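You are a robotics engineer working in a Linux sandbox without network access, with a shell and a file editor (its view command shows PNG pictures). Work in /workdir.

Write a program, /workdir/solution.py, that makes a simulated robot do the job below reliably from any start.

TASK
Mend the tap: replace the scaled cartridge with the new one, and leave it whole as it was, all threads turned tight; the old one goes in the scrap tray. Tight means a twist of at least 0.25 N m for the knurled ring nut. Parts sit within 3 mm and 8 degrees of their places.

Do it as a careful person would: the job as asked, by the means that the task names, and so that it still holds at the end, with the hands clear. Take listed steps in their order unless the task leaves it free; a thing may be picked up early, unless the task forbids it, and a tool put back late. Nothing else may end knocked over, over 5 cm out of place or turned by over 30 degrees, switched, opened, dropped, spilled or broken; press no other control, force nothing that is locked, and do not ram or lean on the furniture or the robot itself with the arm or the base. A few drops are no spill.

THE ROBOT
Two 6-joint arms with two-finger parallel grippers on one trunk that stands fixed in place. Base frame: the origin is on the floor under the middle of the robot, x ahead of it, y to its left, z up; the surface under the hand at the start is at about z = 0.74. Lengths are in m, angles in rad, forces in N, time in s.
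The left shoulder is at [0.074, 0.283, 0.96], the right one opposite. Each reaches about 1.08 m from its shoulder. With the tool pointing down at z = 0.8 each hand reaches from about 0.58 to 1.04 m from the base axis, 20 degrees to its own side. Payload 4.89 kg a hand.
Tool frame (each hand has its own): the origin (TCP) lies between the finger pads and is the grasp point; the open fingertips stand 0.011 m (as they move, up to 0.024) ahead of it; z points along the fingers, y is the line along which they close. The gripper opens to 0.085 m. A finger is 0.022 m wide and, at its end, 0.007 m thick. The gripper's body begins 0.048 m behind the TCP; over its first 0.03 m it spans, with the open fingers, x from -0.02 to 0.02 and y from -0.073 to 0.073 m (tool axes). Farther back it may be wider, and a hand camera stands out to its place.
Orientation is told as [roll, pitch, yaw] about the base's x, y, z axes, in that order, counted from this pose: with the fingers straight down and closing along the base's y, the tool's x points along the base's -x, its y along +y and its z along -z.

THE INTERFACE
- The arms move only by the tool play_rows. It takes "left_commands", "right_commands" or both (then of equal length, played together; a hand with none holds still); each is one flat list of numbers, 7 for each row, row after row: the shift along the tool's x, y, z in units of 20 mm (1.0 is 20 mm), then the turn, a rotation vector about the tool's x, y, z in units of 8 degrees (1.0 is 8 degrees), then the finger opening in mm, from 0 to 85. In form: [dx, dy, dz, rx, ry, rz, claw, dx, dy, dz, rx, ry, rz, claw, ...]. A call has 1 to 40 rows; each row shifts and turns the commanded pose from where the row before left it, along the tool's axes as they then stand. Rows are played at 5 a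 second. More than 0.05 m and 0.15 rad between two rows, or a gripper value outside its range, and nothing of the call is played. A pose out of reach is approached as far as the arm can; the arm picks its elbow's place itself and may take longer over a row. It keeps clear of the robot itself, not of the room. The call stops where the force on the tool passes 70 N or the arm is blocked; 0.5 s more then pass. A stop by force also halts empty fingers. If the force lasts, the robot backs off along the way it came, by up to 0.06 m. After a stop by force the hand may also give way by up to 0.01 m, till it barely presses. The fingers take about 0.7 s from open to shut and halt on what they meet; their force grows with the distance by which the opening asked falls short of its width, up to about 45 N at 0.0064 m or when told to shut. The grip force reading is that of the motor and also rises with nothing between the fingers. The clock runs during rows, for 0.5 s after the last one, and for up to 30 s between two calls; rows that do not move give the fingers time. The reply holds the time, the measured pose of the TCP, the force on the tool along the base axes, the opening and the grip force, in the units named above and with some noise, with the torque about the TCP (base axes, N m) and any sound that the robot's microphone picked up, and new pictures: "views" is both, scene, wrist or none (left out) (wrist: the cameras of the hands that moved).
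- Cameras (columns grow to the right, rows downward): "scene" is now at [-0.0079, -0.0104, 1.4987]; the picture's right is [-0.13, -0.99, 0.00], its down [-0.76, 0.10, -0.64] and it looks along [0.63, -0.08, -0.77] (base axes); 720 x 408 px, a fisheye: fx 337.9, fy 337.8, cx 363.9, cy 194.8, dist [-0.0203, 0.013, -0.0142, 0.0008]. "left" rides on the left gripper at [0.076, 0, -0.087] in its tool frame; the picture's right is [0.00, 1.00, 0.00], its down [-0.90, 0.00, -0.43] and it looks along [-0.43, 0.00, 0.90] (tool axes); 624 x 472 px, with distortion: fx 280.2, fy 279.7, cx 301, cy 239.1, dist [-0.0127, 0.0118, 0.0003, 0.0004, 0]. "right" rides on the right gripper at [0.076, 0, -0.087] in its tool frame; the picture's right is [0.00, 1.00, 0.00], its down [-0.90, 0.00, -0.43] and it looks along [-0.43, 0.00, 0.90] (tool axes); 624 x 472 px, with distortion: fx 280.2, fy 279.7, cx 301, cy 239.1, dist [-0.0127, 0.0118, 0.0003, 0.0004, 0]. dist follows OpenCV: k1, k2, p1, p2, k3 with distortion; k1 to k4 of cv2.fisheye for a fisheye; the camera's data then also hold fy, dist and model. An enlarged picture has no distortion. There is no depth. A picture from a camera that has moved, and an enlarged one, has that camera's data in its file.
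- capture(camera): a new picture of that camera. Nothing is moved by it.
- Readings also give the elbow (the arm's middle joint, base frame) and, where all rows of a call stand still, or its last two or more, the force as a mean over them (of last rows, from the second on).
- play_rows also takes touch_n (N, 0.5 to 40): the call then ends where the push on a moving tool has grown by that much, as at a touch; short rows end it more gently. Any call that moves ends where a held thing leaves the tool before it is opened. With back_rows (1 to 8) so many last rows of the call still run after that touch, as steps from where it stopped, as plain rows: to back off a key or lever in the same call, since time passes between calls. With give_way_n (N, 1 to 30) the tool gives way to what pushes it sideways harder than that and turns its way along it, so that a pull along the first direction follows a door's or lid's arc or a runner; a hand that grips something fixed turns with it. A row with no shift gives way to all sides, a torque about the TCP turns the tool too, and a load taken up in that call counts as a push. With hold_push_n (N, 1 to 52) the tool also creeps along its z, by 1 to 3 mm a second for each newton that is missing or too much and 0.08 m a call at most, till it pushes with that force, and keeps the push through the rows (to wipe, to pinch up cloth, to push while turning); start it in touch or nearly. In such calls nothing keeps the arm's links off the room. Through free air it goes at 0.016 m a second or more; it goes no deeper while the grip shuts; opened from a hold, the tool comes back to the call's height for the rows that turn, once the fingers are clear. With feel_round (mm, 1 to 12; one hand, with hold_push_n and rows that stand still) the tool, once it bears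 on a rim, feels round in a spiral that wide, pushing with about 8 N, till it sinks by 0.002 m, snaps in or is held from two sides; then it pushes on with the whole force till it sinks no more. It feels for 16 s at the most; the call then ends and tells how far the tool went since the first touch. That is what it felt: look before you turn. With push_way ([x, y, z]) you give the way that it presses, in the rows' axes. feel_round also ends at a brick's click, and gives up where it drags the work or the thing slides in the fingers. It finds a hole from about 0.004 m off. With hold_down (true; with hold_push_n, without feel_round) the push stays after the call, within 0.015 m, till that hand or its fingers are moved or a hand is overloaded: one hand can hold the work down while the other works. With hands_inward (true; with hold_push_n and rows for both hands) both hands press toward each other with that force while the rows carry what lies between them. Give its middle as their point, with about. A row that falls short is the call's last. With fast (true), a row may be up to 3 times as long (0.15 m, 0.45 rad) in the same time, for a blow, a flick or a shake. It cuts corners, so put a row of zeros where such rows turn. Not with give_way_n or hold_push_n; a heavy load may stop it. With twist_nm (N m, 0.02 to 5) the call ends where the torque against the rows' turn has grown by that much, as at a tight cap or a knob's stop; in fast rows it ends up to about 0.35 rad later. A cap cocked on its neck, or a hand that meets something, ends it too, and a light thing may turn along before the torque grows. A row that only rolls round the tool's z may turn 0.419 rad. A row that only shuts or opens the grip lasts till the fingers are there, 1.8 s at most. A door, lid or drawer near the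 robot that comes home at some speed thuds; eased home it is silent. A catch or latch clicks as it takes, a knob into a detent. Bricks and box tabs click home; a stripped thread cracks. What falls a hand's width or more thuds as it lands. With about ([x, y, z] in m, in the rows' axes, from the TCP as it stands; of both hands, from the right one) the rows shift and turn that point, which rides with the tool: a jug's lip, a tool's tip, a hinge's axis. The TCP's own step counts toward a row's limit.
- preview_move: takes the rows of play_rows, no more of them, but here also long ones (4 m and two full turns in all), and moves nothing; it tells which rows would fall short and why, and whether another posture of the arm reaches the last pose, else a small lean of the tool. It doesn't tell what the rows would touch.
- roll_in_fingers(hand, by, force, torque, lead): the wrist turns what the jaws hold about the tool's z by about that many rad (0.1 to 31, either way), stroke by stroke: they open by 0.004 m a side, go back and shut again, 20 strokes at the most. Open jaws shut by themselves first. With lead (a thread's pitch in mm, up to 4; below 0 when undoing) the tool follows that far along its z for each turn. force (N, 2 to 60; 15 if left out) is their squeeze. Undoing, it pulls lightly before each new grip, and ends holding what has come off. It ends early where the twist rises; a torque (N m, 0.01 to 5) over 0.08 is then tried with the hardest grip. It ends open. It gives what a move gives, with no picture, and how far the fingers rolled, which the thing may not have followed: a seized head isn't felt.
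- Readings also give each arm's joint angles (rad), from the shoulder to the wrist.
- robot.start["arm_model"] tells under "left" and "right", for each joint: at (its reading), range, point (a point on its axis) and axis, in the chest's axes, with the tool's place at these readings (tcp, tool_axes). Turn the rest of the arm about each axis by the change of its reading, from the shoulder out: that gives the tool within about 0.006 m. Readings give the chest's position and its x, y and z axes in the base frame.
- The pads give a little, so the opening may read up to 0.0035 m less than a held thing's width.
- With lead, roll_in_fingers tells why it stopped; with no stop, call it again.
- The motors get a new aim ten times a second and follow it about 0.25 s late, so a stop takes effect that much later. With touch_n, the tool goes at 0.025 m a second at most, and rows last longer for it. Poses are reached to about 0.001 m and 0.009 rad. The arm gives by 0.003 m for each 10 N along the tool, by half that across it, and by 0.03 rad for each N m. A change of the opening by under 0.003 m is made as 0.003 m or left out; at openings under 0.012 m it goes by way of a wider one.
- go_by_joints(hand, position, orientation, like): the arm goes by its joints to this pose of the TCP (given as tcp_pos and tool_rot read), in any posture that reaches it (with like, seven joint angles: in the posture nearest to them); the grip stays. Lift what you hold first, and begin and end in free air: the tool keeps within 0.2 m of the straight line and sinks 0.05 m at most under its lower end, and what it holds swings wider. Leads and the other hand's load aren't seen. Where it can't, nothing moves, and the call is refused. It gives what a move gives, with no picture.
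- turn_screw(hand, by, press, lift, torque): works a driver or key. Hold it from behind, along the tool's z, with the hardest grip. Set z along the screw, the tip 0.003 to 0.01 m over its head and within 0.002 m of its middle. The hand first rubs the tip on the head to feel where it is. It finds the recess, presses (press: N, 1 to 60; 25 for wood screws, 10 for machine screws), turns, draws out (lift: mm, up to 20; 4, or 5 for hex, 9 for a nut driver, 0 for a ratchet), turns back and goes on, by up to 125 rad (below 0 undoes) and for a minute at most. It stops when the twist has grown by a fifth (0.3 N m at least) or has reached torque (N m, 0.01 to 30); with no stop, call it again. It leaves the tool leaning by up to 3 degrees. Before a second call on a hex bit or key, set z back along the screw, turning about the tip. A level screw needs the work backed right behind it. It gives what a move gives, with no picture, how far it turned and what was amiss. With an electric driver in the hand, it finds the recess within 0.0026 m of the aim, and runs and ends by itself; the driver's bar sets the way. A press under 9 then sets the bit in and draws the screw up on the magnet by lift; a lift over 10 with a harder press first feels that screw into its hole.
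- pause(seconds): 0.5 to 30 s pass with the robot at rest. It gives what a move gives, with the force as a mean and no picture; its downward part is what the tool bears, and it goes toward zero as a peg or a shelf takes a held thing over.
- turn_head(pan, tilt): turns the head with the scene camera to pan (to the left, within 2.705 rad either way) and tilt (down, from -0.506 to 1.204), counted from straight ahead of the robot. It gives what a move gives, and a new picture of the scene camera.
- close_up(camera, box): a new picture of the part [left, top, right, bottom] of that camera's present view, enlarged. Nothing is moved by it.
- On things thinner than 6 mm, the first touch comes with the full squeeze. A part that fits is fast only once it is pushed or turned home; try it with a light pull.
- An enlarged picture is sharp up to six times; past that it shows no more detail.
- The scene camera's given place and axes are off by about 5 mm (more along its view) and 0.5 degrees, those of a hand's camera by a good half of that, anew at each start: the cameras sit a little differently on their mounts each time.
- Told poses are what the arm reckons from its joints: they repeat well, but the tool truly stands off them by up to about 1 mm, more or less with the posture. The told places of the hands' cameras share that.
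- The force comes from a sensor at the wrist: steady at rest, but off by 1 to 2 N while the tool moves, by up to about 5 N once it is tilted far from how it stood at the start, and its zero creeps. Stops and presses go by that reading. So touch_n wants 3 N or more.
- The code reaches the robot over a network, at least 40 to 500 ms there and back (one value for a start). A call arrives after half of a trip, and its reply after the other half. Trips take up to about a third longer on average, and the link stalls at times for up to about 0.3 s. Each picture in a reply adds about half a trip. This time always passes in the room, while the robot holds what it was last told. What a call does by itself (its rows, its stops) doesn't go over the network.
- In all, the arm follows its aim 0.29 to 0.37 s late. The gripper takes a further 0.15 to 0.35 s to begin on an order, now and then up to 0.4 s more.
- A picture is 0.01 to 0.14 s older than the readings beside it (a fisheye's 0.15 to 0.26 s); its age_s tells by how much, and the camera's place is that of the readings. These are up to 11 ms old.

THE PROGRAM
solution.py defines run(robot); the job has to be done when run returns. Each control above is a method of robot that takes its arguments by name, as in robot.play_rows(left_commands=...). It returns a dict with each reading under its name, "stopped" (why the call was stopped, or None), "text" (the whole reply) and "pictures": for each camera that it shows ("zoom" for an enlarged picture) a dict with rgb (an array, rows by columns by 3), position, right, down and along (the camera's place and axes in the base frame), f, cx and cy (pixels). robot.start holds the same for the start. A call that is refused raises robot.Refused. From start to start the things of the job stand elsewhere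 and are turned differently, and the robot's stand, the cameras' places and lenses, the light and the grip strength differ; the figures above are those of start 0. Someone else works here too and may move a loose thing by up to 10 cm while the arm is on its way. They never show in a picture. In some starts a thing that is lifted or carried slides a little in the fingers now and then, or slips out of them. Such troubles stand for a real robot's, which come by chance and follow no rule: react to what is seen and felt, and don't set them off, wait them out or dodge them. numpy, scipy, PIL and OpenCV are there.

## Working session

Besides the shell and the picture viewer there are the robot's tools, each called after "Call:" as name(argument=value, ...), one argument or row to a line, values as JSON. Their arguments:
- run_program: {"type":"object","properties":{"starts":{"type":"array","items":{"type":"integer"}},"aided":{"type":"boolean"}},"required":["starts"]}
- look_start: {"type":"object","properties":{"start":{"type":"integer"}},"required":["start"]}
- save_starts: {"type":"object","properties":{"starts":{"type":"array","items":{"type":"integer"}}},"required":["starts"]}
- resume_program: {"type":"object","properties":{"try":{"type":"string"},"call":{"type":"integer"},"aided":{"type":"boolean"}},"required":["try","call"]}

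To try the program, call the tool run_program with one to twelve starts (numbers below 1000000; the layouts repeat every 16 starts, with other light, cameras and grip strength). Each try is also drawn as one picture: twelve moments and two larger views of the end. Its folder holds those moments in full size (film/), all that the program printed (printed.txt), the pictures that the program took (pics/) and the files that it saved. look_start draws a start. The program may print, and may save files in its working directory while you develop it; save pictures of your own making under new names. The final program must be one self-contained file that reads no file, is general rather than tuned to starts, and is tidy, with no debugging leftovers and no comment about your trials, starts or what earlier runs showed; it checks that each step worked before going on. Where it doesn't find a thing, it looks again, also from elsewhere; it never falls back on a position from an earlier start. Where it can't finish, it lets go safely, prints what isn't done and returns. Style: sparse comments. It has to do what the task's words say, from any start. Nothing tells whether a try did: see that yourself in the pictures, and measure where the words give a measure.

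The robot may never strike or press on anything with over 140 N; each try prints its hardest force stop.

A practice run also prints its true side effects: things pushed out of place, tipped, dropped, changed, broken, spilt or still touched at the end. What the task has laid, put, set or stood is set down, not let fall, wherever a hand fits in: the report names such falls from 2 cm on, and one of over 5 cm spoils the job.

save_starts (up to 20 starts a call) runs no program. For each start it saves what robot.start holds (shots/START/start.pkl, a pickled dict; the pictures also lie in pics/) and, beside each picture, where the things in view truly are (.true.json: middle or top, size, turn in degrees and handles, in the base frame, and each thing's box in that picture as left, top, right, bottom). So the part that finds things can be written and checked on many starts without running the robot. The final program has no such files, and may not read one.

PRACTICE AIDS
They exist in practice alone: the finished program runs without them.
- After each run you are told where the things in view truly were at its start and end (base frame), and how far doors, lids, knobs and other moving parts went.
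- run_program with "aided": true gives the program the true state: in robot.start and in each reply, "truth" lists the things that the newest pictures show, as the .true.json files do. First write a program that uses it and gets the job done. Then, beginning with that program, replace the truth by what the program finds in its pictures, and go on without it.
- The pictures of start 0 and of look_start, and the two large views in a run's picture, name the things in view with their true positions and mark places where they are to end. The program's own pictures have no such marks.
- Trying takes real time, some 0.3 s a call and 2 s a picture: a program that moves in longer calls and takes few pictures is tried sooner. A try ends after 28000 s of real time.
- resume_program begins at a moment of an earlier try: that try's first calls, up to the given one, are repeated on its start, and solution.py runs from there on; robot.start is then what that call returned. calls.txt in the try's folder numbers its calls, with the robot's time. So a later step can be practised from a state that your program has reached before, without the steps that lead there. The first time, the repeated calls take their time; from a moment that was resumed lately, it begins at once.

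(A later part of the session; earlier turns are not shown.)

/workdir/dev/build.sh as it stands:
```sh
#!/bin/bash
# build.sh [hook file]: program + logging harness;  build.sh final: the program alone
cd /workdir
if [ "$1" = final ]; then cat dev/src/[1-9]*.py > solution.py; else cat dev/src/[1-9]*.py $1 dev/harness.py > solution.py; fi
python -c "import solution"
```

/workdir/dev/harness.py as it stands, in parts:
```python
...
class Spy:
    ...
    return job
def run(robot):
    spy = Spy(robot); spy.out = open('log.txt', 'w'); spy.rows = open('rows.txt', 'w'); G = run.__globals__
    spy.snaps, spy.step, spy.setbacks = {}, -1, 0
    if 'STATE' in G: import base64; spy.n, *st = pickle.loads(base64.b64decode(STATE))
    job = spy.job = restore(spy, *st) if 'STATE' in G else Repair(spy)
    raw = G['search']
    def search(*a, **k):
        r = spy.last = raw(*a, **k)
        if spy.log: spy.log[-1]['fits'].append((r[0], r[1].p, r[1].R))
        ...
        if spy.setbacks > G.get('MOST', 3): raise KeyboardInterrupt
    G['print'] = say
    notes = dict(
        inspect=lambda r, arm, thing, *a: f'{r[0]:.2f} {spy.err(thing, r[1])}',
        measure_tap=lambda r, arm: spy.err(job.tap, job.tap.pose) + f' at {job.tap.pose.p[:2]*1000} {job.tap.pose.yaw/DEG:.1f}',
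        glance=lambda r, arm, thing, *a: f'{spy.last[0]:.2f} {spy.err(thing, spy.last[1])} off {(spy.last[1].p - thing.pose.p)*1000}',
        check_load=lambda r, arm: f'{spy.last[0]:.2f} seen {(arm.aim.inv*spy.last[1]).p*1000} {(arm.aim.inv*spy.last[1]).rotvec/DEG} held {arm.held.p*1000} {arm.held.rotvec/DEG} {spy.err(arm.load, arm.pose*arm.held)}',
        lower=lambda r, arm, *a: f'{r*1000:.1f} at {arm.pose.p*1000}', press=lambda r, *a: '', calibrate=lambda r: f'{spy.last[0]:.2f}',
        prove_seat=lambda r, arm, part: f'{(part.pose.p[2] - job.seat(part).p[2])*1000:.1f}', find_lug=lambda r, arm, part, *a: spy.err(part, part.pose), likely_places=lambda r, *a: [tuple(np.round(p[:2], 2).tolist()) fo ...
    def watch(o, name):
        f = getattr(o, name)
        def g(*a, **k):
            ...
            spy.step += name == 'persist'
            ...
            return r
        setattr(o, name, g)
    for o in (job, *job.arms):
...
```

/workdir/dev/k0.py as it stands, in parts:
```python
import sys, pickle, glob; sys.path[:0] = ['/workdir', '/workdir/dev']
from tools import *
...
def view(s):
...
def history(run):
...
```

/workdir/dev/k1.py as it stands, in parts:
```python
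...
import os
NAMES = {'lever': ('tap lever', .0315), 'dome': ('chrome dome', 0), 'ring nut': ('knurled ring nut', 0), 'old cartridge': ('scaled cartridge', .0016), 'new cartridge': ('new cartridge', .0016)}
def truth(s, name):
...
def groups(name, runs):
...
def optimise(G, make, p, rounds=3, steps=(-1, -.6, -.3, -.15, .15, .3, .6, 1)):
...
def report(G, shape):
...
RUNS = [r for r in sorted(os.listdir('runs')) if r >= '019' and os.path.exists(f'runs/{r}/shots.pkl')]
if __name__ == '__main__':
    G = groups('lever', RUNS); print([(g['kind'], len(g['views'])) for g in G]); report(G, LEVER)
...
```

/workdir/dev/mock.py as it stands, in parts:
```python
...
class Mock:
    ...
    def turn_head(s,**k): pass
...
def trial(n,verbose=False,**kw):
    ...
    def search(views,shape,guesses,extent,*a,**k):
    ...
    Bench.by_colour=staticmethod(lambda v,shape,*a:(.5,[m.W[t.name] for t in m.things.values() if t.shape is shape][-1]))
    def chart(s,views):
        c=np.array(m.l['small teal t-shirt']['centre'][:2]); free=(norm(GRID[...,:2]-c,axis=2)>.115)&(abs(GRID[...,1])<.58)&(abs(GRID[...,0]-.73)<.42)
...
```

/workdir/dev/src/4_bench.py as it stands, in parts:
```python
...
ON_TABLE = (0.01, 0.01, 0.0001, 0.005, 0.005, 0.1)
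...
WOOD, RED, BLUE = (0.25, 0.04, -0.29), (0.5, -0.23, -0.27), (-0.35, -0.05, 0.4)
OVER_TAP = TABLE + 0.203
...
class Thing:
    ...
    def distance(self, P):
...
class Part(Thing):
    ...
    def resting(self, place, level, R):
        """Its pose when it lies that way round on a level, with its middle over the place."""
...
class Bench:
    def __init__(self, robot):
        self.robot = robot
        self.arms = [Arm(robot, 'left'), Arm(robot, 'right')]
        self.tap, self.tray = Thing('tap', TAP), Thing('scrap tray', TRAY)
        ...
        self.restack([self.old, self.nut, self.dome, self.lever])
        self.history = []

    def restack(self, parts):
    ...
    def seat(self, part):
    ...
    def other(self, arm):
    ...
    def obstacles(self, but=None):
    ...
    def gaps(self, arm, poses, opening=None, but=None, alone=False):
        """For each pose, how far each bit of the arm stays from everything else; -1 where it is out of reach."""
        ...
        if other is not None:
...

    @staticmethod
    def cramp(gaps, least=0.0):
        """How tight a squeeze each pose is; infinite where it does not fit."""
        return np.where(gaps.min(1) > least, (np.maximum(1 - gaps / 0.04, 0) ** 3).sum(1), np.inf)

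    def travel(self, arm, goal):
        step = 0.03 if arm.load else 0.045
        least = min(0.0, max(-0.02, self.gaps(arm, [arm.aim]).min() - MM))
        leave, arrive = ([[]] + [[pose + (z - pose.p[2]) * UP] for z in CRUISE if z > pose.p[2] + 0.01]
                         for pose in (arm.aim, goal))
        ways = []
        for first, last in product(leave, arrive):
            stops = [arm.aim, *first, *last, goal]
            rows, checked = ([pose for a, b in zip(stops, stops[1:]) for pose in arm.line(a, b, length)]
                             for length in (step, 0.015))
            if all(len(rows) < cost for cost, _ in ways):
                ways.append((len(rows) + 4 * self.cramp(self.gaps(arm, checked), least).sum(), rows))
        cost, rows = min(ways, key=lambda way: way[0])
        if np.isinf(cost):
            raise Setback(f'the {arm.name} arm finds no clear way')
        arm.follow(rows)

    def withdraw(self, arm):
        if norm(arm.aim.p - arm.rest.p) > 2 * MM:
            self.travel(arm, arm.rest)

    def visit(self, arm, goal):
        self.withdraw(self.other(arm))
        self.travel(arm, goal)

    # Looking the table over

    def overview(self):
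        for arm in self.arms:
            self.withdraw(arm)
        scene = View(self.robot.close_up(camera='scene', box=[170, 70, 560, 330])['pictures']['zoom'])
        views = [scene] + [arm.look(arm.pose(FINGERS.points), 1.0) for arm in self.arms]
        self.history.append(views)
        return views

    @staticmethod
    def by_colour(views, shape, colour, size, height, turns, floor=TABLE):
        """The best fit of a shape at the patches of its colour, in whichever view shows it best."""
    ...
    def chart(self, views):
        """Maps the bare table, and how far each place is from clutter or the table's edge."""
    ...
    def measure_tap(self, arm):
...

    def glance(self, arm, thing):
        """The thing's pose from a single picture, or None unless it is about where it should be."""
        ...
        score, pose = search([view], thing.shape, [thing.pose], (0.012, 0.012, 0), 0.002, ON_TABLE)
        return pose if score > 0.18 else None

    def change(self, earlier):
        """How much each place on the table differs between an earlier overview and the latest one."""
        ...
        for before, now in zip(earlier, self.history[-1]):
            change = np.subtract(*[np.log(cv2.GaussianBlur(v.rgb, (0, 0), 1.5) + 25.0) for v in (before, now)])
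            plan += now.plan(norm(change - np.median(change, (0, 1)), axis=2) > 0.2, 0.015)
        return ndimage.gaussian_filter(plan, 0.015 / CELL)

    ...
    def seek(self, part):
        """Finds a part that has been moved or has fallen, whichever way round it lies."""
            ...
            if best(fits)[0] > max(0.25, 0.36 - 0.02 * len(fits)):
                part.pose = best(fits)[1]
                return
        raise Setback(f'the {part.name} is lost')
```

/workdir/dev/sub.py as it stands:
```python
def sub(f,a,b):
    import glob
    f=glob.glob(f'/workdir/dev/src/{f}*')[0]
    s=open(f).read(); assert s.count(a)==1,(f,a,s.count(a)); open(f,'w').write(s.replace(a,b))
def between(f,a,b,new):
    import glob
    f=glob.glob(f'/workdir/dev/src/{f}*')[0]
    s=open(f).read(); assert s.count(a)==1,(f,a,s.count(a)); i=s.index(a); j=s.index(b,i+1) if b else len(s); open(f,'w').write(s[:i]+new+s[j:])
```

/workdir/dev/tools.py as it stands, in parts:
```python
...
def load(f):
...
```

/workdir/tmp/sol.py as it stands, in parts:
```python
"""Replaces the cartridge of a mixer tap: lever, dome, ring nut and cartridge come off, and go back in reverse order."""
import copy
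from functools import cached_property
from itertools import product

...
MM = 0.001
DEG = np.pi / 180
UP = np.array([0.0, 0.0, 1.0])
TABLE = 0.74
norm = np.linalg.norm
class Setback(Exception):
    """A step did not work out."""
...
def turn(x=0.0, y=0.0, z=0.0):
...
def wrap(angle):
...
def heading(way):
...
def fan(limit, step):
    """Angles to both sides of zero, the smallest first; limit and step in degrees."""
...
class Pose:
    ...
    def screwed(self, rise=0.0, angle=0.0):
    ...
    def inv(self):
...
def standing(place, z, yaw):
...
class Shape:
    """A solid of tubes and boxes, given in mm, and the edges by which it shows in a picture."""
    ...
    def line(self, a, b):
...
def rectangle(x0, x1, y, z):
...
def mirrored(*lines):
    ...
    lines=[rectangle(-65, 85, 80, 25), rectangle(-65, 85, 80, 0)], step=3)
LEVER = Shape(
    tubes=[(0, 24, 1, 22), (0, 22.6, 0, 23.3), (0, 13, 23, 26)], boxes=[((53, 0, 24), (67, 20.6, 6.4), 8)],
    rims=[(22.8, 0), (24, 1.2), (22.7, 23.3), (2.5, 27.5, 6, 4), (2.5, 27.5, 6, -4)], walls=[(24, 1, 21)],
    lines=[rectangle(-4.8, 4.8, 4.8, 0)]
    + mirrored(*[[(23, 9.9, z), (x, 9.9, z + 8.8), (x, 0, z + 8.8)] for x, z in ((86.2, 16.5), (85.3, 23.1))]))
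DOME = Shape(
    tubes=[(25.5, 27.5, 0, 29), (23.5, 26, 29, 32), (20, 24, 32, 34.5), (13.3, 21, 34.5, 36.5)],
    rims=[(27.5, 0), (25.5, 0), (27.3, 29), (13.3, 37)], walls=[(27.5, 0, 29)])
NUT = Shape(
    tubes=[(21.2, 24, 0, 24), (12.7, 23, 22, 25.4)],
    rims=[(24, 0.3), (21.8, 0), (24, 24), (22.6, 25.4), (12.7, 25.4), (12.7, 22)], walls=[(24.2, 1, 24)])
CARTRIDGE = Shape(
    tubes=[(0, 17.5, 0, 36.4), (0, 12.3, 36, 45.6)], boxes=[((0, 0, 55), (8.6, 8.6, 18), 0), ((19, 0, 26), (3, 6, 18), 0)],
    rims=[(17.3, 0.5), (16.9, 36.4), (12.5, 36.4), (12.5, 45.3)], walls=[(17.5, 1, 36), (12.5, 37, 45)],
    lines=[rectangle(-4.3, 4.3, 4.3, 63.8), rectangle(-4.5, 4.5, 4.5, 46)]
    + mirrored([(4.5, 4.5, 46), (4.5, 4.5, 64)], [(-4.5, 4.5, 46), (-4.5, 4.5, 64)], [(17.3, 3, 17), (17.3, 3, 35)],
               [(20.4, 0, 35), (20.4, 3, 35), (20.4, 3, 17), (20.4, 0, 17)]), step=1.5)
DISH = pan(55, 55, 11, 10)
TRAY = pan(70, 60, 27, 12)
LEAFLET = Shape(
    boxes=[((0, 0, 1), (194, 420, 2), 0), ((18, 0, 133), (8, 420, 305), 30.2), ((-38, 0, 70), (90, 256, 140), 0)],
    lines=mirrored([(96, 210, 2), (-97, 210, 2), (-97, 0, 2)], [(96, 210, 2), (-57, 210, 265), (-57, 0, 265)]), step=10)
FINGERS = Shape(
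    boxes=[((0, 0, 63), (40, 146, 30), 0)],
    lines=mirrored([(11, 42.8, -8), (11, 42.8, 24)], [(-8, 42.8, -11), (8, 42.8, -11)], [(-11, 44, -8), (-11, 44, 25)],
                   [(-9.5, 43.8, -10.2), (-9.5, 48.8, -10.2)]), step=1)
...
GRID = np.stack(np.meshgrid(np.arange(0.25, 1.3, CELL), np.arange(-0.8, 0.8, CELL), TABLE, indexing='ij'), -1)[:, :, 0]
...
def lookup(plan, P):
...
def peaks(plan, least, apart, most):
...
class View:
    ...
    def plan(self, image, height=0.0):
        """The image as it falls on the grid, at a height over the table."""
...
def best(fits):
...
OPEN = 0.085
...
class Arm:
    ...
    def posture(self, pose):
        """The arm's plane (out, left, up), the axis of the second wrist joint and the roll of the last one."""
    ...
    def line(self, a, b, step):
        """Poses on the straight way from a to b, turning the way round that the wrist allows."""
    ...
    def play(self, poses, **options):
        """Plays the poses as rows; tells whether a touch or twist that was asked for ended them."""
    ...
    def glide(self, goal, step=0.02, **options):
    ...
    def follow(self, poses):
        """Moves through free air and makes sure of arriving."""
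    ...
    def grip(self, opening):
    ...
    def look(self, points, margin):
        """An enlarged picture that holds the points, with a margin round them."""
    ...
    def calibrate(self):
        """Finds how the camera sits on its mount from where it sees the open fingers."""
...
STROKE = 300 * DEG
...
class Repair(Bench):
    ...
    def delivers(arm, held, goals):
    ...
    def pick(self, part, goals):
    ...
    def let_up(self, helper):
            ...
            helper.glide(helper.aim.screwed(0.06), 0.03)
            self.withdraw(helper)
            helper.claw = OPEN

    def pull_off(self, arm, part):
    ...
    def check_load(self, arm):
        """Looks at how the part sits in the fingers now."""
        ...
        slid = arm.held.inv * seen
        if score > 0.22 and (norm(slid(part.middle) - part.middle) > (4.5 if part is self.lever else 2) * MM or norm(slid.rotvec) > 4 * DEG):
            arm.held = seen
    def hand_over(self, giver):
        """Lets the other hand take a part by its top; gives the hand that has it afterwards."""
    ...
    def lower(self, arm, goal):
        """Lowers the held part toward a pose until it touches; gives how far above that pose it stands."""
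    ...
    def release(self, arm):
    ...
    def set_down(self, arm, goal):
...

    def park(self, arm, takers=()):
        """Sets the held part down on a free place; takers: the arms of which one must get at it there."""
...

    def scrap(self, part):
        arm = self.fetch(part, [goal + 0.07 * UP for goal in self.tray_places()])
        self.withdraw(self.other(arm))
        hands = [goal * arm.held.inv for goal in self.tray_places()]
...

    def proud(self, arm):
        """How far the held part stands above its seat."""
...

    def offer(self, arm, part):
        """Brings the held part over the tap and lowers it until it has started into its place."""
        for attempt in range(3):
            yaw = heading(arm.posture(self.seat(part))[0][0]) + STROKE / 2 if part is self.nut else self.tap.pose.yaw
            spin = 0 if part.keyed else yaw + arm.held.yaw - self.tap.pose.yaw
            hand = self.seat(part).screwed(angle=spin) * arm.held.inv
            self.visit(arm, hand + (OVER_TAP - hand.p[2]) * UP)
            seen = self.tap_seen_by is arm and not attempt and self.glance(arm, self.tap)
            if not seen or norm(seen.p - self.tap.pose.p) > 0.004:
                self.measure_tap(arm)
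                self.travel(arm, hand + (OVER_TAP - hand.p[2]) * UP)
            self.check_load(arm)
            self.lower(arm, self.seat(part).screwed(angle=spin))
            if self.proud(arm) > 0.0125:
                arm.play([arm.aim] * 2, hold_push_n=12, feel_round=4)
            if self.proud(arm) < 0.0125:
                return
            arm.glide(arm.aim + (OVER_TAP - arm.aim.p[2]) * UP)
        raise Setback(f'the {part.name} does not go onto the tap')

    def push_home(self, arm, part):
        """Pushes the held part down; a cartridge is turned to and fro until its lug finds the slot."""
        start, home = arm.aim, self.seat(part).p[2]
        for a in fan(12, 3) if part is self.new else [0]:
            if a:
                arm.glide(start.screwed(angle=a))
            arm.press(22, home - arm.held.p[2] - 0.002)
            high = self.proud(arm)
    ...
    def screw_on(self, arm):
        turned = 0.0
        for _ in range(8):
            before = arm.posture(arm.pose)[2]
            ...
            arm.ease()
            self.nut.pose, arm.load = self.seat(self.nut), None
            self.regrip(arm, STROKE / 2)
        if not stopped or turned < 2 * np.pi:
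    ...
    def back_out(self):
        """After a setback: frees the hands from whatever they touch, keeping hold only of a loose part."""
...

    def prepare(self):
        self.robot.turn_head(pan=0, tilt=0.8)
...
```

View /workdir/tmp/m.png

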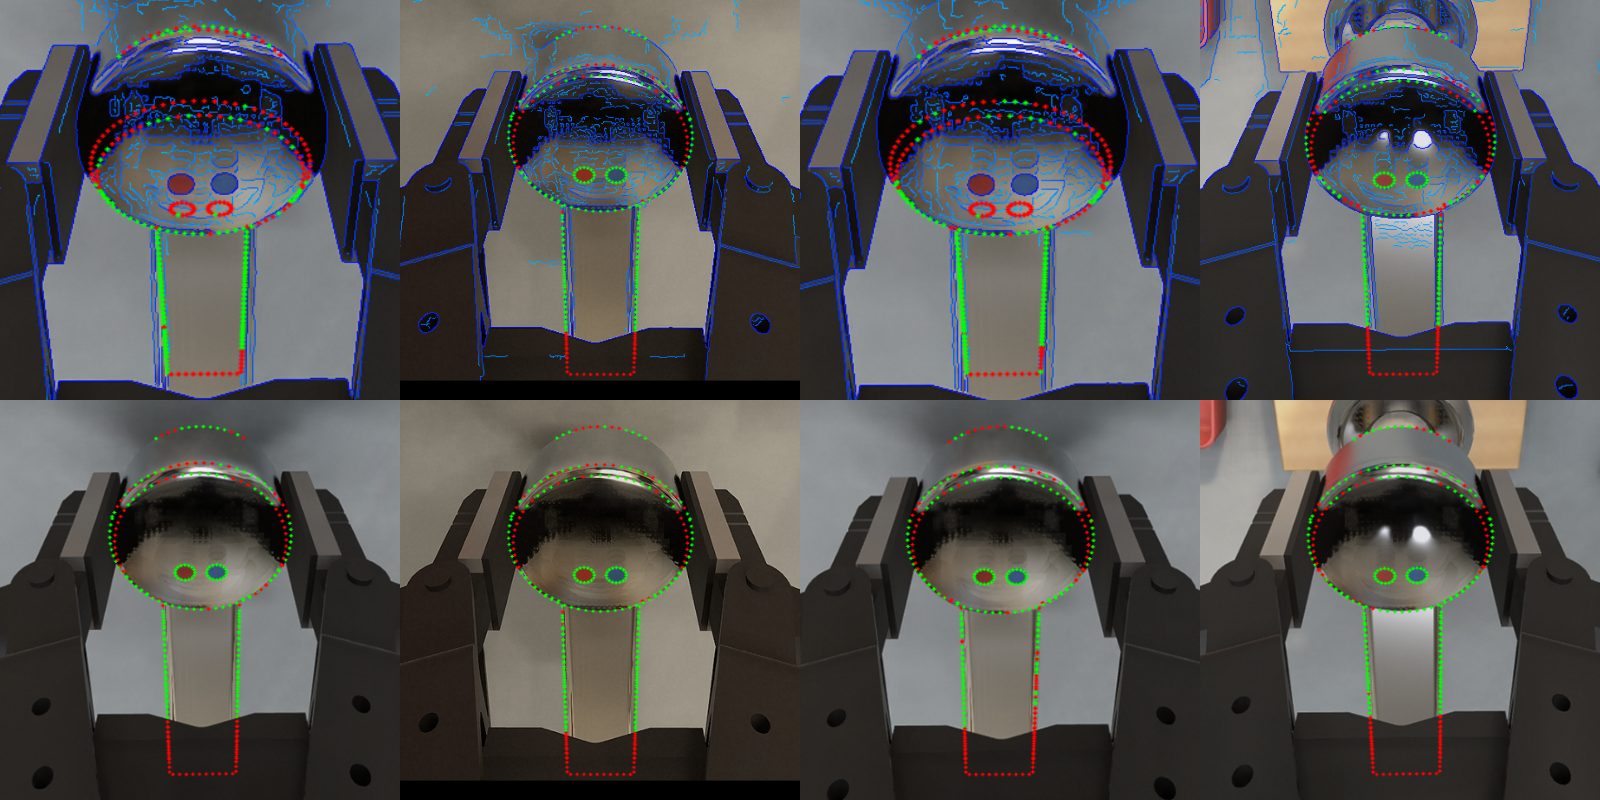

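```bash
cd /workdir && cat > dev/k2.py <<'EOF'
from k1 import *
def lever(p):
    return Shape(tubes=[(0, 23.4, 1, 21), (0, 21.8, 0, 23), (0, 13, 23, 25.6)], boxes=[((53, 0, 24), (67, 21, 6.4), 8)],
        rims=[(22.3, 0), (p[0], p[1]), (p[2], p[3]), (p[4], p[5])] + 3*[(p[6], p[7], p[8], p[9]), (p[6], p[7], p[8], -p[9])], walls=[(p[10], 1, 21)],
        lines=[rectangle(-4.8, 4.8, 4.8, 0)] + mirrored(*[[(23, y, z), (x, y, z + 8.8), (x, 0, z + 8.8)] for x, y, z in ((p[11], p[12], p[13]), (p[14], p[15], p[16]))]))
def dome(p):
    return Shape(tubes=[(25.5, 27.5, 0, 29), (23.5, 26, 29, 32), (20, 24, 32, 34.5), (13.3, 21, 34.5, 36.5)], rims=[(p[0], p[1]), (25.5, 0), (p[2], p[3]), (p[4], p[5])], walls=[(p[6], 0, 29)])
def nut(p):
    return Shape(tubes=[(21.2, 24, 0, 24), (12.7, 23, 22, 25.4)], rims=[(p[0], p[1]), (21.8, 0), (p[2], p[3]), (p[4], p[5]), (p[6], p[5]), (p[6], p[7])], walls=[(p[8], 1, 24)])
def cart(p):
    a, b = p[8], p[10]
    return Shape(tubes=[(0, 17.5, 0, 36.4), (0, 12.3, 36, 45.6)], boxes=[((0, 0, 55), (8.6, 8.6, 18), 0), ((19, 0, 26), (3, 6, 18), 0)],
    rims=[(p[0], p[1]), (p[2], p[3]), (p[4], p[3]), (p[5], p[6])], walls=[(p[7], 1, 36), (p[4], 37, 45)],
    lines=[rectangle(-a, a, a, p[9]), rectangle(-b, b, b, p[11])]
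    + mirrored([(p[12], p[12], 46), (p[12], p[12], 64)], [(-p[12], p[12], 46), (-p[12], p[12], 64)], [(17.3, p[13], p[15]), (17.3, p[13], p[16])],
               [(p[14], 0, p[16]), (p[14], p[13], p[16]), (p[14], p[13], p[15]), (p[14], 0, p[15])]), step=1.5)
J = {'lever': (lever, [23.4, 1.2, 23.4, 21.1, 21.8, 23.3, 2.5, 26.6, 5.4, 4.0, 23.55, 86.9, 11.1, 17.5, 84.3, 10.5, 22.65], LEVER),
     'dome': (dome, [27.5, 0, 27.3, 29, 13.3, 37, 27.5], DOME), 'ring nut': (nut, [24, .3, 24, 24, 22.6, 25.4, 12.7, 22, 24.2], NUT),
     'new cartridge': (cart, [17.3, .5, 16.9, 36.4, 12.5, 12.5, 45.3, 17.5, 4.3, 63.8, 4.5, 46, 4.5, 3, 20.4, 17, 35], CARTRIDGE)}
if __name__ == '__main__':
  for name in sys.argv[1:]:
    make, p, sh = J[name]; G = groups(name, RUNS)
    if name != 'lever': G = [g for g in G if not g['ontap']]
    print(name); report(G, sh); report(G, make(optimise(G, make, p, 4)))
EOF
python dev/k2.py lever dome > tmp/a.txt & python dev/k2.py 'ring nut' 'new cartridge' > tmp/b.txt; wait; cat tmp/a.txt tmp/b.txt
```

```text
lever
inspect 8 mean [38.3 -0.   0.4 -0.9 -0.  -1.3 -0.3] sd [3.1 0.4 0.7 1.  1.5 1.7 0.5] min 31.0
check_load 6 mean [38.4  1.2  0.4 -2.  -0.1 -2.9 -0.4] sd [2.6 0.5 0.3 1.  0.1 0.4 0.4] min 35.0
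0 0.444 [22.4, 1.2, 23.4, 21.25, 21.65, 23.45, 2.5, 26.6, 5.4, 4.0, 22.95, 86.9, 10.1, 16.5, 84.3, 10.65, 21.65]
1 0.453 [22.4, 1.2, 23.4, 21.4, 21.65, 23.45, 2.5, 26.6, 5.4, 4.0, 22.95, 87.05, 10.1, 16.35, 84.45, 9.65, 21.65]
2 0.457 [22.4, 1.2, 23.4, 21.4, 21.5, 23.45, 2.5, 26.6, 5.4, 4.0, 22.95, 86.45, 9.95, 16.2, 84.45, 9.8, 21.65]
3 0.462 [22.4, 1.2, 23.4, 21.4, 21.5, 23.45, 2.5, 26.6, 5.4, 4.0, 22.95, 86.45, 9.95, 16.2, 84.45, 9.95, 21.65]
inspect 8 mean [46.3 -0.2  0.4  0.1 -0.3 -0.3  0. ] sd [2.1 0.2 0.8 0.8 1.2 0.4 0.5] min 43.0
check_load 6 mean [53.4 -1.2  0.4  0.9 -0.  -0.4  0.5] sd [1.  0.4 0.3 1.  0.1 0.1 0.5] min 52.0
dome
inspect 6 mean [38.3 -0.3  0.4  0.4  0.   0.1 -0. ] sd [2.8 0.3 0.8 0.5 0.3 0.1 0. ] min 34.0
check_load 10 mean [53.  -0.7  0.4  1.5 -0.  -0.3 -0. ] sd [2.9 0.4 0.4 0.8 0.1 0.3 0. ] min 48.0
0 0.454 [26.5, -0.3, 27.45, 29.15, 13.3, 37.15, 26.9]
1 0.487 [26.5, -0.3, 27.45, 29.15, 13.45, 37.15, 27.05]
2 0.488 [26.5, -0.3, 27.45, 29.15, 13.45, 37.15, 27.05]
3 0.488 [26.5, -0.3, 27.45, 29.15, 13.45, 37.15, 27.05]
inspect 6 mean [46.6 -0.3  0.5  0.2  0.1  0.   0. ] sd [6.4 0.4 0.8 0.5 0.4 0.1 0. ] min 35.0
check_load 10 mean [48.1 -0.1  0.4  0.6 -0.  -0.   0. ] sd [2.6 0.5 0.3 1.  0.1 0.3 0. ] min 45.0
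ring nut
inspect 4 mean [46.   0.   0.6 -0.1  0.3 -0.5  0. ] sd [3.3 0.5 0.2 0.9 0.6 0.4 0. ] min 43.0
check_load 8 mean [64.6 -0.4  0.2  0.6 -0.1 -0.5 -0. ] sd [1.5 0.4 0.6 0.8 0.1 0.2 0. ] min 63.0
0 0.551 [24.15, 0.45, 24.15, 24.0, 22.75, 25.7, 12.85, 21.7, 24.5]
1 0.572 [23.15, 0.3, 24.3, 24.0, 22.9, 25.7, 12.85, 21.7, 24.5]
2 0.581 [22.15, 0.45, 24.3, 24.0, 22.9, 25.7, 12.85, 21.55, 23.5]
3 0.587 [22.15, 0.45, 24.3, 24.0, 22.9, 25.55, 12.85, 21.55, 22.9]
inspect 4 mean [57.5 -0.   0.4 -0.2  0.2 -0.3 -0. ] sd [5.8 0.5 0.3 0.9 0.2 0.1 0. ] min 50.0
check_load 8 mean [66.1  0.3  0.2 -0.4 -0.  -0.3 -0. ] sd [2.1 0.4 0.6 0.8 0.1 0.2 0. ] min 64.0
new cartridge
inspect 4 mean [46.3 -0.2  0.3 -0.2 -0.2 -0.  -0.5] sd [6.2 0.4 1.  0.5 0.2 0.2 1. ] min 39.0
check_load 7 mean [55.4  0.6 -0.3 -0.7 -0.2 -0.4  0. ] sd [3.3 0.5 0.6 0.8 0.2 0.5 0. ] min 51.0
0 0.53 [16.7, 0.5, 16.9, 36.4, 12.5, 12.5, 45.15, 17.5, 4.3, 63.5, 3.5, 46.0, 4.35, 3.3, 20.25, 18.0, 34.0]
1 0.534 [16.85, 0.5, 16.9, 36.4, 12.5, 12.5, 45.15, 17.5, 4.15, 62.9, 3.5, 45.7, 3.35, 3.45, 20.25, 17.85, 34.15]
2 0.54 [16.85, 0.5, 16.9, 36.4, 12.5, 12.5, 45.15, 17.35, 3.15, 62.9, 3.65, 45.7, 3.35, 3.45, 20.25, 18.0, 34.15]
3 0.542 [16.85, 0.5, 16.75, 36.25, 12.5, 12.5, 45.15, 17.35, 3.45, 62.9, 3.65, 45.7, 3.35, 3.45, 20.25, 18.0, 34.15]
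inspect 4 mean [50.7 -0.1  0.5  0.1 -0.1 -0.1 -0.3] sd [5.  0.8 0.6 0.7 0.1 1.1 1.2] min 45.0
check_load 7 mean [59.1 -0.2 -0.3 -0.  -0.1  0.2  0. ] sd [3.7 0.5 0.6 0.7 0.1 0.4 0. ] min 52.0
```

```bash
cd /workdir && PYTHONPATH=dev python - <<'EOF'
from sub import *
between(1, "LEVER = Shape(", "DISH = ", '''LEVER = Shape(
    tubes=[(0, 23.5, 1, 21), (0, 21.8, 0, 23), (0, 13, 23, 25.6)], boxes=[((53, 0, 23.7), (67, 20.6, 6), 8)],
    rims=[(22.4, 0), (23.4, 1.2), (23.5, 21.4), (21.7, 23.4)] + 3 * [(2.52, 26.6, 5.3, 4.03), (2.52, 26.6, 5.3, -4.03)],
    walls=[(23.6, 1, 21)], lines=[rectangle(-4.8, 4.8, 4.8, 0)]
    + mirrored(*[[(23, 10.1, z), (x, 10.1, z + 8.8), (x, 0, z + 8.8)] for x, z in ((86.4, 16.3), (84.6, 21.9))]))
DOME = Shape(
    tubes=[(25.5, 27.5, 0, 29), (23.5, 26, 29, 32), (20, 24, 32, 34.5), (13.4, 21, 34.5, 36.5)],
    rims=[(27.5, 0), (25.5, 0), (27.5, 29.1), (13.5, 37.1)], walls=[(27.5, 0, 29)])
NUT = Shape(
    tubes=[(21.2, 24, 0, 24), (12.8, 23, 22, 25.4)],
    rims=[(24.1, 0.4), (21.8, 0), (24.3, 24), (22.9, 25.6), (12.8, 25.6), (12.8, 21.7)], walls=[(24.4, 1, 24)])
CARTRIDGE = Shape(
    tubes=[(0, 17.5, 0, 36.4), (0, 12.3, 36, 45.6)], boxes=[((0, 0, 55), (8.6, 8.6, 18), 0), ((19, 0, 26), (3, 6.8, 16), 0)],
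    rims=[(17.3, 0.7), (16.9, 36.4), (12.5, 36.4), (12.5, 45.2)], walls=[(17.5, 1, 36), (12.5, 37, 45)],
    lines=[rectangle(-4.3, 4.3, 4.3, 63.6), rectangle(-4.5, 4.5, 4.5, 46)]
    + mirrored([(4.4, 4.4, 46), (4.4, 4.4, 64)], [(-4.4, 4.4, 46), (-4.4, 4.4, 64)], [(17.3, 3.4, 18), (17.3, 3.4, 34)],
               [(20.3, 0, 34), (20.3, 3.4, 34), (20.3, 3.4, 18), (20.3, 0, 18)]), step=1.5)
''')
sub(4, '''        if norm(arm.aim.p - arm.rest.p) > 2 * MM:
            self.travel(arm, arm.rest)
''', '''        if norm(arm.aim.p - arm.rest.p) > 2 * MM:
            self.travel(arm, arm.rest)
            if not arm.load:
                arm.grip(OPEN)
''')
sub(5, "            self.withdraw(helper)\n            helper.claw = OPEN\n", "            self.withdraw(helper)\n")
sub(4, '''            change = np.subtract(*[np.log(cv2.GaussianBlur(v.rgb, (0, 0), 1.5) + 25.0) for v in (before, now)])
            plan += now.plan(norm(change - np.median(change, (0, 1)), axis=2) > 0.2, 0.015)
''', '''            a, b = (np.log(cv2.GaussianBlur(view.rgb, (0, 0), 1.5) + np.float32(35)) for view in (before, now))
            b -= np.median(b - a, (0, 1))
            excess = np.max([cv2.erode(x, np.ones((3, 3))) - y for x, y in ((a, b), (b, a), (-a, -b), (-b, -a))], 0)
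            plan += now.plan(excess.max(2) > 0.12, 0.015)
''')
sub(4, "                part.pose = best(fits)[1]\n", "                part.pose = best(fits)[1]\n                self.chart(self.history[-1])\n")
EOF
dev/build.sh; cat > dev/k3.py <<'EOF'
from k1 import *
for name, sh in (('lever',LEVER),('dome',DOME),('ring nut',NUT),('new cartridge',CARTRIDGE)):
    print(name); report([g for g in groups(name, RUNS) if name=='lever' or not g['ontap']], sh)
EOF
python dev/k3.py & python - > tmp/a.txt <<'EOF'
import sys; sys.path[:0]=['/workdir/dev']
from k0 import *
for run in ('021_start12','021_start6'):
  sn,H=history(run); b=Bench.__new__(Bench)
  for i in range(1,len(H)):
    b.history=H[:i+1]; c=b.change(H[i-1]); print(i,[(*p[:2].round(2).tolist(),round(float(lookup(c,p)),2)) for p in peaks(c,.08,.06,5)])
EOF
wait; cat tmp/a.txt
```

```text
lever
inspect 8 mean [41.9 -0.1  0.3  0.  -0.4 -0.4  0.1] sd [2.7 0.1 0.7 0.9 0.6 0.3 0.5] min 37.0
check_load 6 mean [47.  -0.8  0.4  0.4 -0.1  0.1 -0.4] sd [1.9 0.5 0.3 1.  0.1 0.7 0.4] min 45.0
dome
inspect 6 mean [38.7 -0.3  0.5  0.2  0.1  0.1  0. ] sd [2.7 0.3 0.8 0.5 0.3 0.1 0. ] min 35.0
check_load 10 mean [48.  -0.6  0.4  0.9 -0.   0.4 -0. ] sd [2.4 0.5 0.4 0.9 0.1 0.6 0. ] min 45.0
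ring nut
inspect 4 mean [53.6 -0.   0.5 -0.3  0.3 -0.3  0. ] sd [5.2 0.5 0.3 0.9 0.3 0.1 0. ] min 47.0
check_load 8 mean [62.3  0.1  0.2 -0.3 -0.  -0.2  0. ] sd [1.5 0.4 0.6 0.8 0.1 0.2 0. ] min 61.0
new cartridge
inspect 4 mean [47.8 -0.1  0.3 -0.1 -0.2 -0.1  0.1] sd [6.4 0.4 1.  0.5 0.2 0.1 0.8] min 40.0
check_load 7 mean [56.6  0.5 -0.3 -0.7 -0.2 -0.2 -0. ] sd [2.6 0.5 0.6 0.7 0.1 0.5 0. ] min 53.0
1 [(0.93, 0.2, 2.67), (1.3, 0.03, 1.99), (1.21, -0.07, 1.96), (0.87, 0.19, 1.88), (1.26, -0.04, 1.86)]
2 [(0.81, 0.43, 1.78), (1.3, 0.01, 1.05), (0.44, -0.68, 1.0), (0.76, -0.54, 1.0), (0.77, -0.6, 0.99)]
3 [(0.69, 0.2, 2.83), (0.43, -0.68, 1.0), (0.76, -0.58, 0.99), (0.78, -0.64, 0.97), (0.73, -0.52, 0.92)]
4 [(0.78, -0.11, 2.76), (0.84, -0.12, 1.26), (0.72, -0.11, 1.09), (0.77, -0.17, 1.0), (1.3, -0.2, 1.0)]
5 [(0.77, 0.3, 2.63), (0.76, -0.42, 1.0), (0.78, -0.49, 1.0), (0.81, -0.8, 1.0), (1.29, -0.19, 1.0)]
6 [(0.69, 0.2, 2.81), (0.77, 0.23, 0.92), (0.87, 0.09, 0.86), (0.76, -0.03, 0.84), (1.16, -0.56, 0.83)]
7 [(0.8, 0.44, 1.1), (0.77, -0.54, 0.99), (0.45, -0.65, 0.99), (0.79, -0.65, 0.99), (0.78, -0.8, 0.95)]
8 [(0.74, -0.48, 1.0), (0.75, -0.54, 1.0), (0.77, -0.6, 1.0), (0.44, -0.68, 1.0), (0.77, -0.66, 1.0)]
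9 [(0.82, 0.42, 2.82), (0.86, 0.09, 1.78), (1.3, 0.01, 1.78), (0.87, 0.45, 1.65), (1.3, -0.05, 1.56)]
10 [(0.93, 0.2, 2.57), (0.87, 0.2, 1.74), (0.79, 0.33, 0.96), (0.8, -0.1, 0.88), (0.86, 0.35, 0.85)]
1 [(0.79, -0.14, 2.68), (1.3, -0.02, 1.99), (0.73, -0.16, 1.9), (1.24, 0.01, 1.79), (1.2, 0.05, 1.74)]
2 [(0.6, 0.13, 2.72), (0.44, 0.68, 1.0), (0.76, 0.64, 0.99), (0.69, 0.11, 0.98), (0.69, -0.14, 0.97)]
3 [(0.84, -0.22, 2.78), (0.43, 0.68, 0.99), (0.75, 0.64, 0.96), (0.69, 0.12, 0.89), (0.63, 0.42, 0.87)]
4 [(0.62, -0.24, 2.68), (0.67, 0.23, 1.03), (0.65, 0.3, 1.03), (0.78, 0.56, 1.01), (1.3, 0.21, 1.0)]
5 [(0.66, 0.23, 2.61), (0.58, -0.8, 1.0), (0.61, -0.74, 1.0), (0.62, -0.68, 1.0), (0.64, -0.63, 1.0)]
6 [(0.84, -0.22, 2.78), (0.69, 0.09, 1.8), (0.79, -0.02, 1.17), (0.75, 0.42, 1.0), (0.77, 0.48, 1.0)]
7 [(0.6, 0.13, 2.73), (0.79, -0.01, 0.93), (0.69, 0.08, 0.9), (0.68, -0.12, 0.85), (0.58, 0.07, 0.69)]
8 [(0.79, -0.14, 2.7), (0.73, -0.16, 1.9), (0.84, -0.11, 1.14), (0.78, -0.2, 0.87), (0.3, 0.55, 0.81)]
```

```bash
cd /workdir && PYTHONPATH=dev python - <<'EOF'
from sub import *
sub(1, "import copy\n", "import copy\nfrom contextlib import suppress\n")
between(4, "    @staticmethod\n    def by_hands", "    def chart(", '''    @staticmethod
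    def by_hands(views, shape, guesses, extent=0.036):
        """The pose as the hands' cameras see it, which is truer than from the head; else the first guess."""
        score, pose = best(search([view], shape, guesses, (extent, extent, 0), 0.003, ON_TABLE) for view in views[1:])
        pose = pose if score > 0.25 else guesses[0]
        return standing(pose.p, pose.p[2], pose.yaw)

    def find(self, thing, *signs):
        views = self.history[-1]
        score, pose = self.by_colour(views, thing.shape, *signs)
        for arm in self.arms:
            if score < 0.25:
                self.visit(arm, standing((0.6, 0.15 * arm.side), 1.25, 0))
                score, pose = self.by_colour([arm.look(arm.pose(FINGERS.points), 1.0)], thing.shape, *signs)
        if score < 0.25:
            raise Setback(f'the {thing.name} is nowhere to be seen')
        thing.pose = self.by_hands(views, thing.shape, [pose])

    def unmoved(self, thing):
        if not thing.pose:
            return False
        score, pose = best(search([view], thing.shape, [thing.pose], (0.018, 0.018, 0), 0.003, ON_TABLE)
                           for view in self.history[-1][1:])
        return score > 0.25 and norm(pose.p - thing.pose.p) < 0.008 and abs(wrap(pose.yaw - thing.pose.yaw)) < 3 * DEG

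    def survey(self):
        views = self.overview()
        if not self.unmoved(self.tap):
            self.tap_seen_by = None
            self.find(self.tap, WOOD, 0.15, 0.025, fan(180, 8))
        if not self.unmoved(self.tray):
            self.find(self.tray, RED, 0.13, 0.015, fan(90, 9))
        if not self.new.pose:
            self.find(self.new, BLUE, 0.035, 0.03, fan(180, 90), TABLE + 0.004)
        if not self.unmoved(self.dish):
            guesses = [standing((self.dish.pose or self.new.pose).p, TABLE, a) for a in fan(45, 9)]
            self.dish.pose = self.by_hands(views, DISH, guesses, 0.11 if self.dish.pose else 0.036)
        if not self.unmoved(self.leaflet):
            guesses = [standing((0.5, y), TABLE, a) for y in (-0.3, 0, 0.3) for a in fan(48, 4)]
            score, pose = search(views[:1], LEAFLET, guesses, (0.25, 0.15, 0), 0.008, ON_TABLE, keep=8)
            self.leaflet.pose = self.by_hands(views, LEAFLET, [pose]) if score > 0.35 else None
        self.chart(views)

''')
sub(4, '''        raise Setback(f'the {part.name} is lost')
''', '''        raise Setback(f'the {part.name} is lost')

    def keep_track(self, handled):
        """Looks the table over, and finds anew the loose parts that somebody else has moved."""
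        self.survey()
        change = self.change(self.history[-2])
        for part in self.obstacles(handled):
            if part in self.parts and lookup(change, part.pose(part.middle)) > 1.4:
                self.seek(part)
''')

between(5, "    def park(self", "    def proud(", '''    def choose_place(self, arm, places, costs):
        """The pose, at one of the places, in which the held part is best set down; upright where the grip allows it."""
        part, options = arm.load, []
        attitude = turn(z=self.tap.pose.yaw + arm.held.yaw * (not part.keyed)) if arm.held.tilt < 50 * DEG else part.pose.R
        for place, cost in zip(places, costs):
            goals = [part.resting(place, place[2], turn(z=a) @ attitude) for a in fan(180, 30)]
            cramps = sum(self.cramp(self.gaps(arm, [goal * arm.held.inv + rise * UP for goal in goals]))
                         for rise in (0.004, 0.07))
            options += zip(cost + 0.1 * cramps + 0.03 * np.arange(len(goals)), goals)
        cost, goal = min(options, key=lambda option: option[0], default=(np.inf, None))
        if np.isinf(cost):
            raise Setback(f'there is no free place for the {part.name}')
        return goal

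    def park(self, arm, takers=()):
        """Sets the held part down on a free place; takers: the arms of which one must get at it there."""
        self.withdraw(self.other(arm))
        handy = np.minimum(self.handy(arm), np.max([self.handy(taker) for taker in takers or [arm]], 0))
        room = np.min([thing.distance(GRID + 0.004 * UP) for thing in self.obstacles()], 0)
        merit = 2 + handy + 8 * np.minimum(room, 0.08) - 1.5 * norm((GRID - arm.aim.p)[..., :2], axis=2)
        places = peaks(merit * (handy > 0) * (room > 0.05), 0.1, 0.025, 25)
        goal = self.choose_place(arm, places, [-lookup(merit, place) for place in places])
        self.travel(arm, goal * arm.held.inv + 0.035 * UP)
        self.set_down(arm, goal)

    def take(self, part, goals):
        return next((arm for arm in self.arms if arm.load is part), None) or self.pick(part, goals)

    def fetch(self, part, goals=()):
        """Gets the part, by its top, into a hand that can bring it to one of the goals."""
        for _ in range(4):
            arm = self.take(part, goals)
            if self.delivers(arm, arm.held, goals) and norm(arm.held(part.middle)[:2]) < 0.012:
                return arm
            if arm.held.tilt > 50 * DEG:
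                arm = self.hand_over(arm)
            self.park(arm, [a for a in self.arms if self.delivers(a, Pose(-part.hold * UP), goals)])
        raise Setback(f'the {part.name} could not be taken the right way up')

    # The steps

    def take_off(self, part):
        self.park(self.fetch(part))

    def scrap(self, part):
        if part in self.obstacles() and (abs(self.tray.pose.inv(part.pose(part.middle))) < [0.056, 0.046, 0.036]).all():
            return
        spots = list(product((0, -0.018, 0.018, -0.036, 0.036), (0, -0.013, 0.013, -0.026, 0.026), [0.004]))
        places = self.tray.pose(spots)
        goals = [standing(place, TABLE + 0.074, a) for place in places for a in fan(180, 90)]
        arm = self.take(part, goals)
        if not self.delivers(arm, Pose(-part.hold * UP), goals):
            arm = self.fetch(part, goals)
        self.withdraw(self.other(arm))
        goal = self.choose_place(arm, places, 5 * norm(spots, axis=1))
        self.travel(arm, goal * arm.held.inv + 0.07 * UP)
        if not self.glance(arm, self.tray, 0.25):
            raise Setback('the scrap tray is not where it was last seen')
        self.set_down(arm, goal)

''')
sub(4, "    def glance(self, arm, thing):", "    def glance(self, arm, thing, least=0.18):")
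sub(4, "return pose if score > 0.18 else None", "return pose if score > least else None")
sub(5, "> (4.5 if part is self.lever else 2) * MM or norm(slid.rotvec) > 4 * DEG)", "> 2.5 * MM or norm(slid.rotvec) > 3 * DEG)")
between(5, "    def offer(", "    def push_home(", '''    def offer(self, arm, part):
        """Brings the held part over the tap and lowers it until it has started into its place."""
        rise = OVER_TAP - TABLE - part.seat - part.hold + 0.008
        spins = fan(0 if part.keyed else 180, 30)
        if part is self.nut:
            spins += heading(arm.posture(self.seat(part))[0][0]) + STROKE / 2 + arm.held.yaw - self.tap.pose.yaw
        hands = [self.seat(part).screwed(rise, spin) * arm.held.inv for spin in spins]
        spin = spins[np.argmin(self.cramp(self.gaps(arm, hands, alone=True)) + abs(spins - spins[0]))]
        for attempt in range(3):
            self.visit(arm, self.seat(part).screwed(rise, spin) * arm.held.inv)
            seen = self.tap_seen_by is arm and not attempt and self.glance(arm, self.tap)
            if not seen or norm(seen.p - self.tap.pose.p) > 0.004:
                self.measure_tap(arm)
                self.travel(arm, self.seat(part).screwed(rise, spin) * arm.held.inv)
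            self.check_load(arm)
            if arm.held.tilt > (4 if part is self.nut else 12) * DEG:
                break
            self.lower(arm, self.seat(part).screwed(angle=spin))
            if self.proud(arm) > 0.0125:
                arm.play([arm.aim] * 2, hold_push_n=12, feel_round=4)
            if self.proud(arm) < 0.0125:
                return
            arm.glide(arm.aim + (rise - self.proud(arm)) * UP)
        self.park(arm)
        raise Setback(f'the {part.name} did not go onto the tap')

''')
sub(5, '''        turned = 0.0
        for _ in range(8):''', '''        turned, arm.load, self.nut.pose = 0.0, None, self.seat(self.nut)
        for _ in range(8):''')
sub(5, "            self.nut.pose, arm.load = self.seat(self.nut), None\n", "")
between(5, "    def prepare(self):", "def run(robot)", '''    def look_over(self, _):
        self.robot.turn_head(pan=0, tilt=0.8)
        for arm in self.arms:
            arm.follow(arm.line(arm.aim, arm.rest, 0.045))
            for a in (40, -40):
                if arm.calibrate():
                    break
                arm.glide(arm.rest.screwed(angle=a * DEG))
            if abs(wrap(arm.aim.yaw - arm.rest.yaw)) > DEG:
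                arm.glide(arm.rest)
        self.survey()

    def persist(self, step, part):
        """Does a step; after a setback it takes stock and tries again."""
        for attempt in range(6):
            try:
                if attempt and part in self.parts:
                    self.back_out()
                    self.survey()
                    if part in self.obstacles():
                        self.seek(part)
                step(part)
                break
            except self.mishaps as setback:
                print(f'Setback: {setback}')
        else:
            return False
        with suppress(*self.mishaps):
            if part in self.parts:
                self.keep_track(part)
        return True

    def let_go(self):
        with suppress(*self.mishaps):
            self.back_out()
        for arm in self.arms:
            with suppress(*self.mishaps):
                if arm.load:
                    self.park(arm)
            with suppress(*self.mishaps):
                if arm.load:
                    arm.glide(arm.aim + (TABLE - arm.aim.p[2]) * UP, 0.005, touch_n=4)
                    self.release(arm)
                self.withdraw(arm)

    def steps(self):
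        return [(self.look_over, self.tap), *product([self.take_off], (self.lever, self.dome, self.nut)),
                (self.scrap, self.old), *product([self.fit], (self.new, self.nut, self.dome, self.lever))]

    def work(self):
        steps = self.steps()
        while steps and self.persist(*steps[0]):
            steps.pop(0)
        if not steps and not self.scrapped(self.old) and not self.persist(self.scrap, self.old):
            steps = [(self.scrap, self.old)]
        self.let_go()
        for step, part in steps:
            print(f"Not done: {step.__name__.replace('_', ' ')} the {part.name}")


''')
sub(5, '''    def scrap(self, part):
        if part in self.obstacles() and (abs(self.tray.pose.inv(part.pose(part.middle))) < [0.056, 0.046, 0.036]).all():
''', '''    def scrapped(self, part):
        return part in self.obstacles() and all(abs(self.tray.pose.inv(part.pose(part.middle))) < [0.056, 0.046, 0.036])

    def scrap(self, part):
        if self.scrapped(part):
''')
sub(4, "        self.history = []\n", "        self.history, self.close_views, self.tap_seen_by = [], [], None\n        self.from_clutter = np.zeros(GRID.shape[:2])\n")
sub(4, "        self.robot = robot\n", "        self.robot, self.mishaps = robot, (Setback, robot.Refused)\n")
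EOF
sed -i "s/        setattr(o, name, g)/        g.__name__ = name; setattr(o, name, g)/; s/prove_seat=lambda r, arm, part/find=lambda r, thing, *a: f'{thing.pose.p[:2]*1000} {thing.pose.yaw\/DEG:.0f}', prove_seat=lambda r, arm, part/" dev/harness.py
dev/build.sh; cat > dev/k4.py <<'EOF'
from k0 import *
import time
class R:
    Refused=Exception; start=pickle.load(open('shots/12/start.pkl','rb'))
for run in sys.argv[1:]:
  sn,H=history(run); b=Repair(R()); T={t.name:t for t in (b.tap,b.tray,b.dish,b.leaflet,*b.parts)}
  for i in range(len(H)):
    s=[s for s in sn.values() if s['history']==i+1]
    if not s: continue
    for k,p in s[0]['things'].items(): T[k].pose=p and Pose(*p)
    b.restack([T[n] for n in s[0]['stack']]); b.history=H[:i+1]; out=''
    for t in (b.tap,b.tray,b.dish,b.leaflet):
        sc,pose=best(search([v],t.shape,[t.pose],(.018,.018,0),.003,ON_TABLE) for v in H[i][1:]); out+=f' | {sc:.2f} {norm(pose.p-t.pose.p)*1000:.1f} {wrap(pose.yaw-t.pose.yaw)/DEG:.1f}'
    d=b.by_hands(H[i],DISH,[standing(b.dish.pose.p+[.05,-.06,0],TABLE,a) for a in fan(45,9)],.11)
    print(i,out,f'dish {norm(d.p-b.dish.pose.p)*1000:.0f}')
EOF
python dev/k4.py 021_start12 021_start6 & python dev/mock.py 0 3 5 2>&1 | cut -c1-600 > tmp/a.txt; wait; cat tmp/a.txt
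```

```text
0  | 0.33 0.2 -0.2 | 0.64 0.3 -0.2 | 0.64 0.1 -0.0 | 0.64 5.0 1.2 dish 0
1  | 0.36 5.8 -0.1 | 0.67 0.4 -0.5 | 0.67 0.3 -0.2 | 0.68 15.4 1.1 dish 0
2  | 0.38 5.1 -0.4 | 0.65 0.5 -0.8 | 0.62 9.5 0.5 | 0.67 14.9 1.1 dish 9
3  | 0.33 5.7 -0.1 | 0.66 0.5 -0.7 | 0.65 0.5 -0.0 | 0.66 15.0 1.1 dish 0
4  | 0.44 5.3 -0.3 | 0.61 2.2 -0.7 | 0.64 0.9 0.2 | 0.67 15.4 1.1 dish 1
5  | 0.35 5.3 -0.2 | 0.63 0.5 0.3 | 0.68 0.9 -0.1 | 0.66 15.3 1.1 dish 1
6  | 0.36 5.5 -0.3 | 0.63 2.1 -0.6 | 0.68 0.7 0.1 | 0.66 15.5 1.1 dish 1
7  | 0.37 0.1 -0.0 | 0.62 0.3 -0.2 | 0.67 0.8 -0.4 | 0.67 0.5 -0.0 dish 1
8  | 0.38 5.0 -0.4 | 0.62 2.1 -0.9 | 0.71 0.9 0.2 | 0.66 0.5 -0.0 dish 1
9  | 0.36 5.5 -0.3 | 0.64 2.1 -1.0 | 0.69 0.6 -0.3 | 0.63 10.6 0.1 dish 1
0  | 0.33 0.1 -0.0 | 0.76 0.2 0.1 | 0.61 0.0 -0.0 | 0.70 0.1 0.0 dish 0
1  | 0.31 4.2 -0.1 | 0.74 0.3 0.1 | 0.66 0.3 -0.0 | 0.69 0.2 -0.0 dish 0
2  | 0.33 0.4 0.0 | 0.77 0.6 0.1 | 0.68 10.0 -0.1 | 0.68 0.7 -0.0 dish 0
3  | 0.31 4.0 1.2 | 0.75 0.6 0.0 | 0.67 10.1 -0.2 | 0.70 0.6 -0.1 dish 0
4  | 0.46 4.6 -0.0 | 0.75 0.5 0.1 | 0.63 0.2 0.2 | 0.69 0.5 -0.0 dish 0
5  | 0.34 5.0 0.1 | 0.76 0.4 0.1 | 0.64 0.3 -0.2 | 0.70 0.5 -0.0 dish 0
6  | 0.33 3.9 -0.2 | 0.76 0.1 0.1 | 0.64 10.0 -0.4 | 0.70 0.3 -0.0 dish 10
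7  | 0.37 3.6 -0.1 | 0.76 0.3 0.1 | 0.68 9.8 -0.3 | 0.71 0.3 -0.1 dish 10
0 OK  t=629 calls=227 pics=72 cpu=7  | (h-109,30) L:leve ->[0.72 0.21]26 (h-94,30) L:dome ->[0.89 0.2 ]26 L:ring ->[ 0.73 -0.09]26 (h-109,30) L:old  ->[ 0.67 -0.23]26 L:new  R:ring L:dome L:leve
3 OK  t=623 calls=227 pics=72 cpu=8  | (h-96,30) L:leve ->[0.77 0.27]-21 (h-96,30) L:dome ->[ 0.64 -0.02]-21 L:ring ->[0.81 0.37]-21 (h-96,30) L:old  ->[ 0.69 -0.18]-21 L:new  L:ring R:dome L:leve
5 OK  t=601 calls=223 pics=68 cpu=7  | (h-132,30) L:leve ->[0.73 0.04]-57 (h-132,30) L:dome ->[0.72 0.21]-57 L:ring ->[0.81 0.24]-57 (h-132,30) L:old  ->[ 0.7  -0.17]-57 L:new  L:ring L:dome L:leve
```

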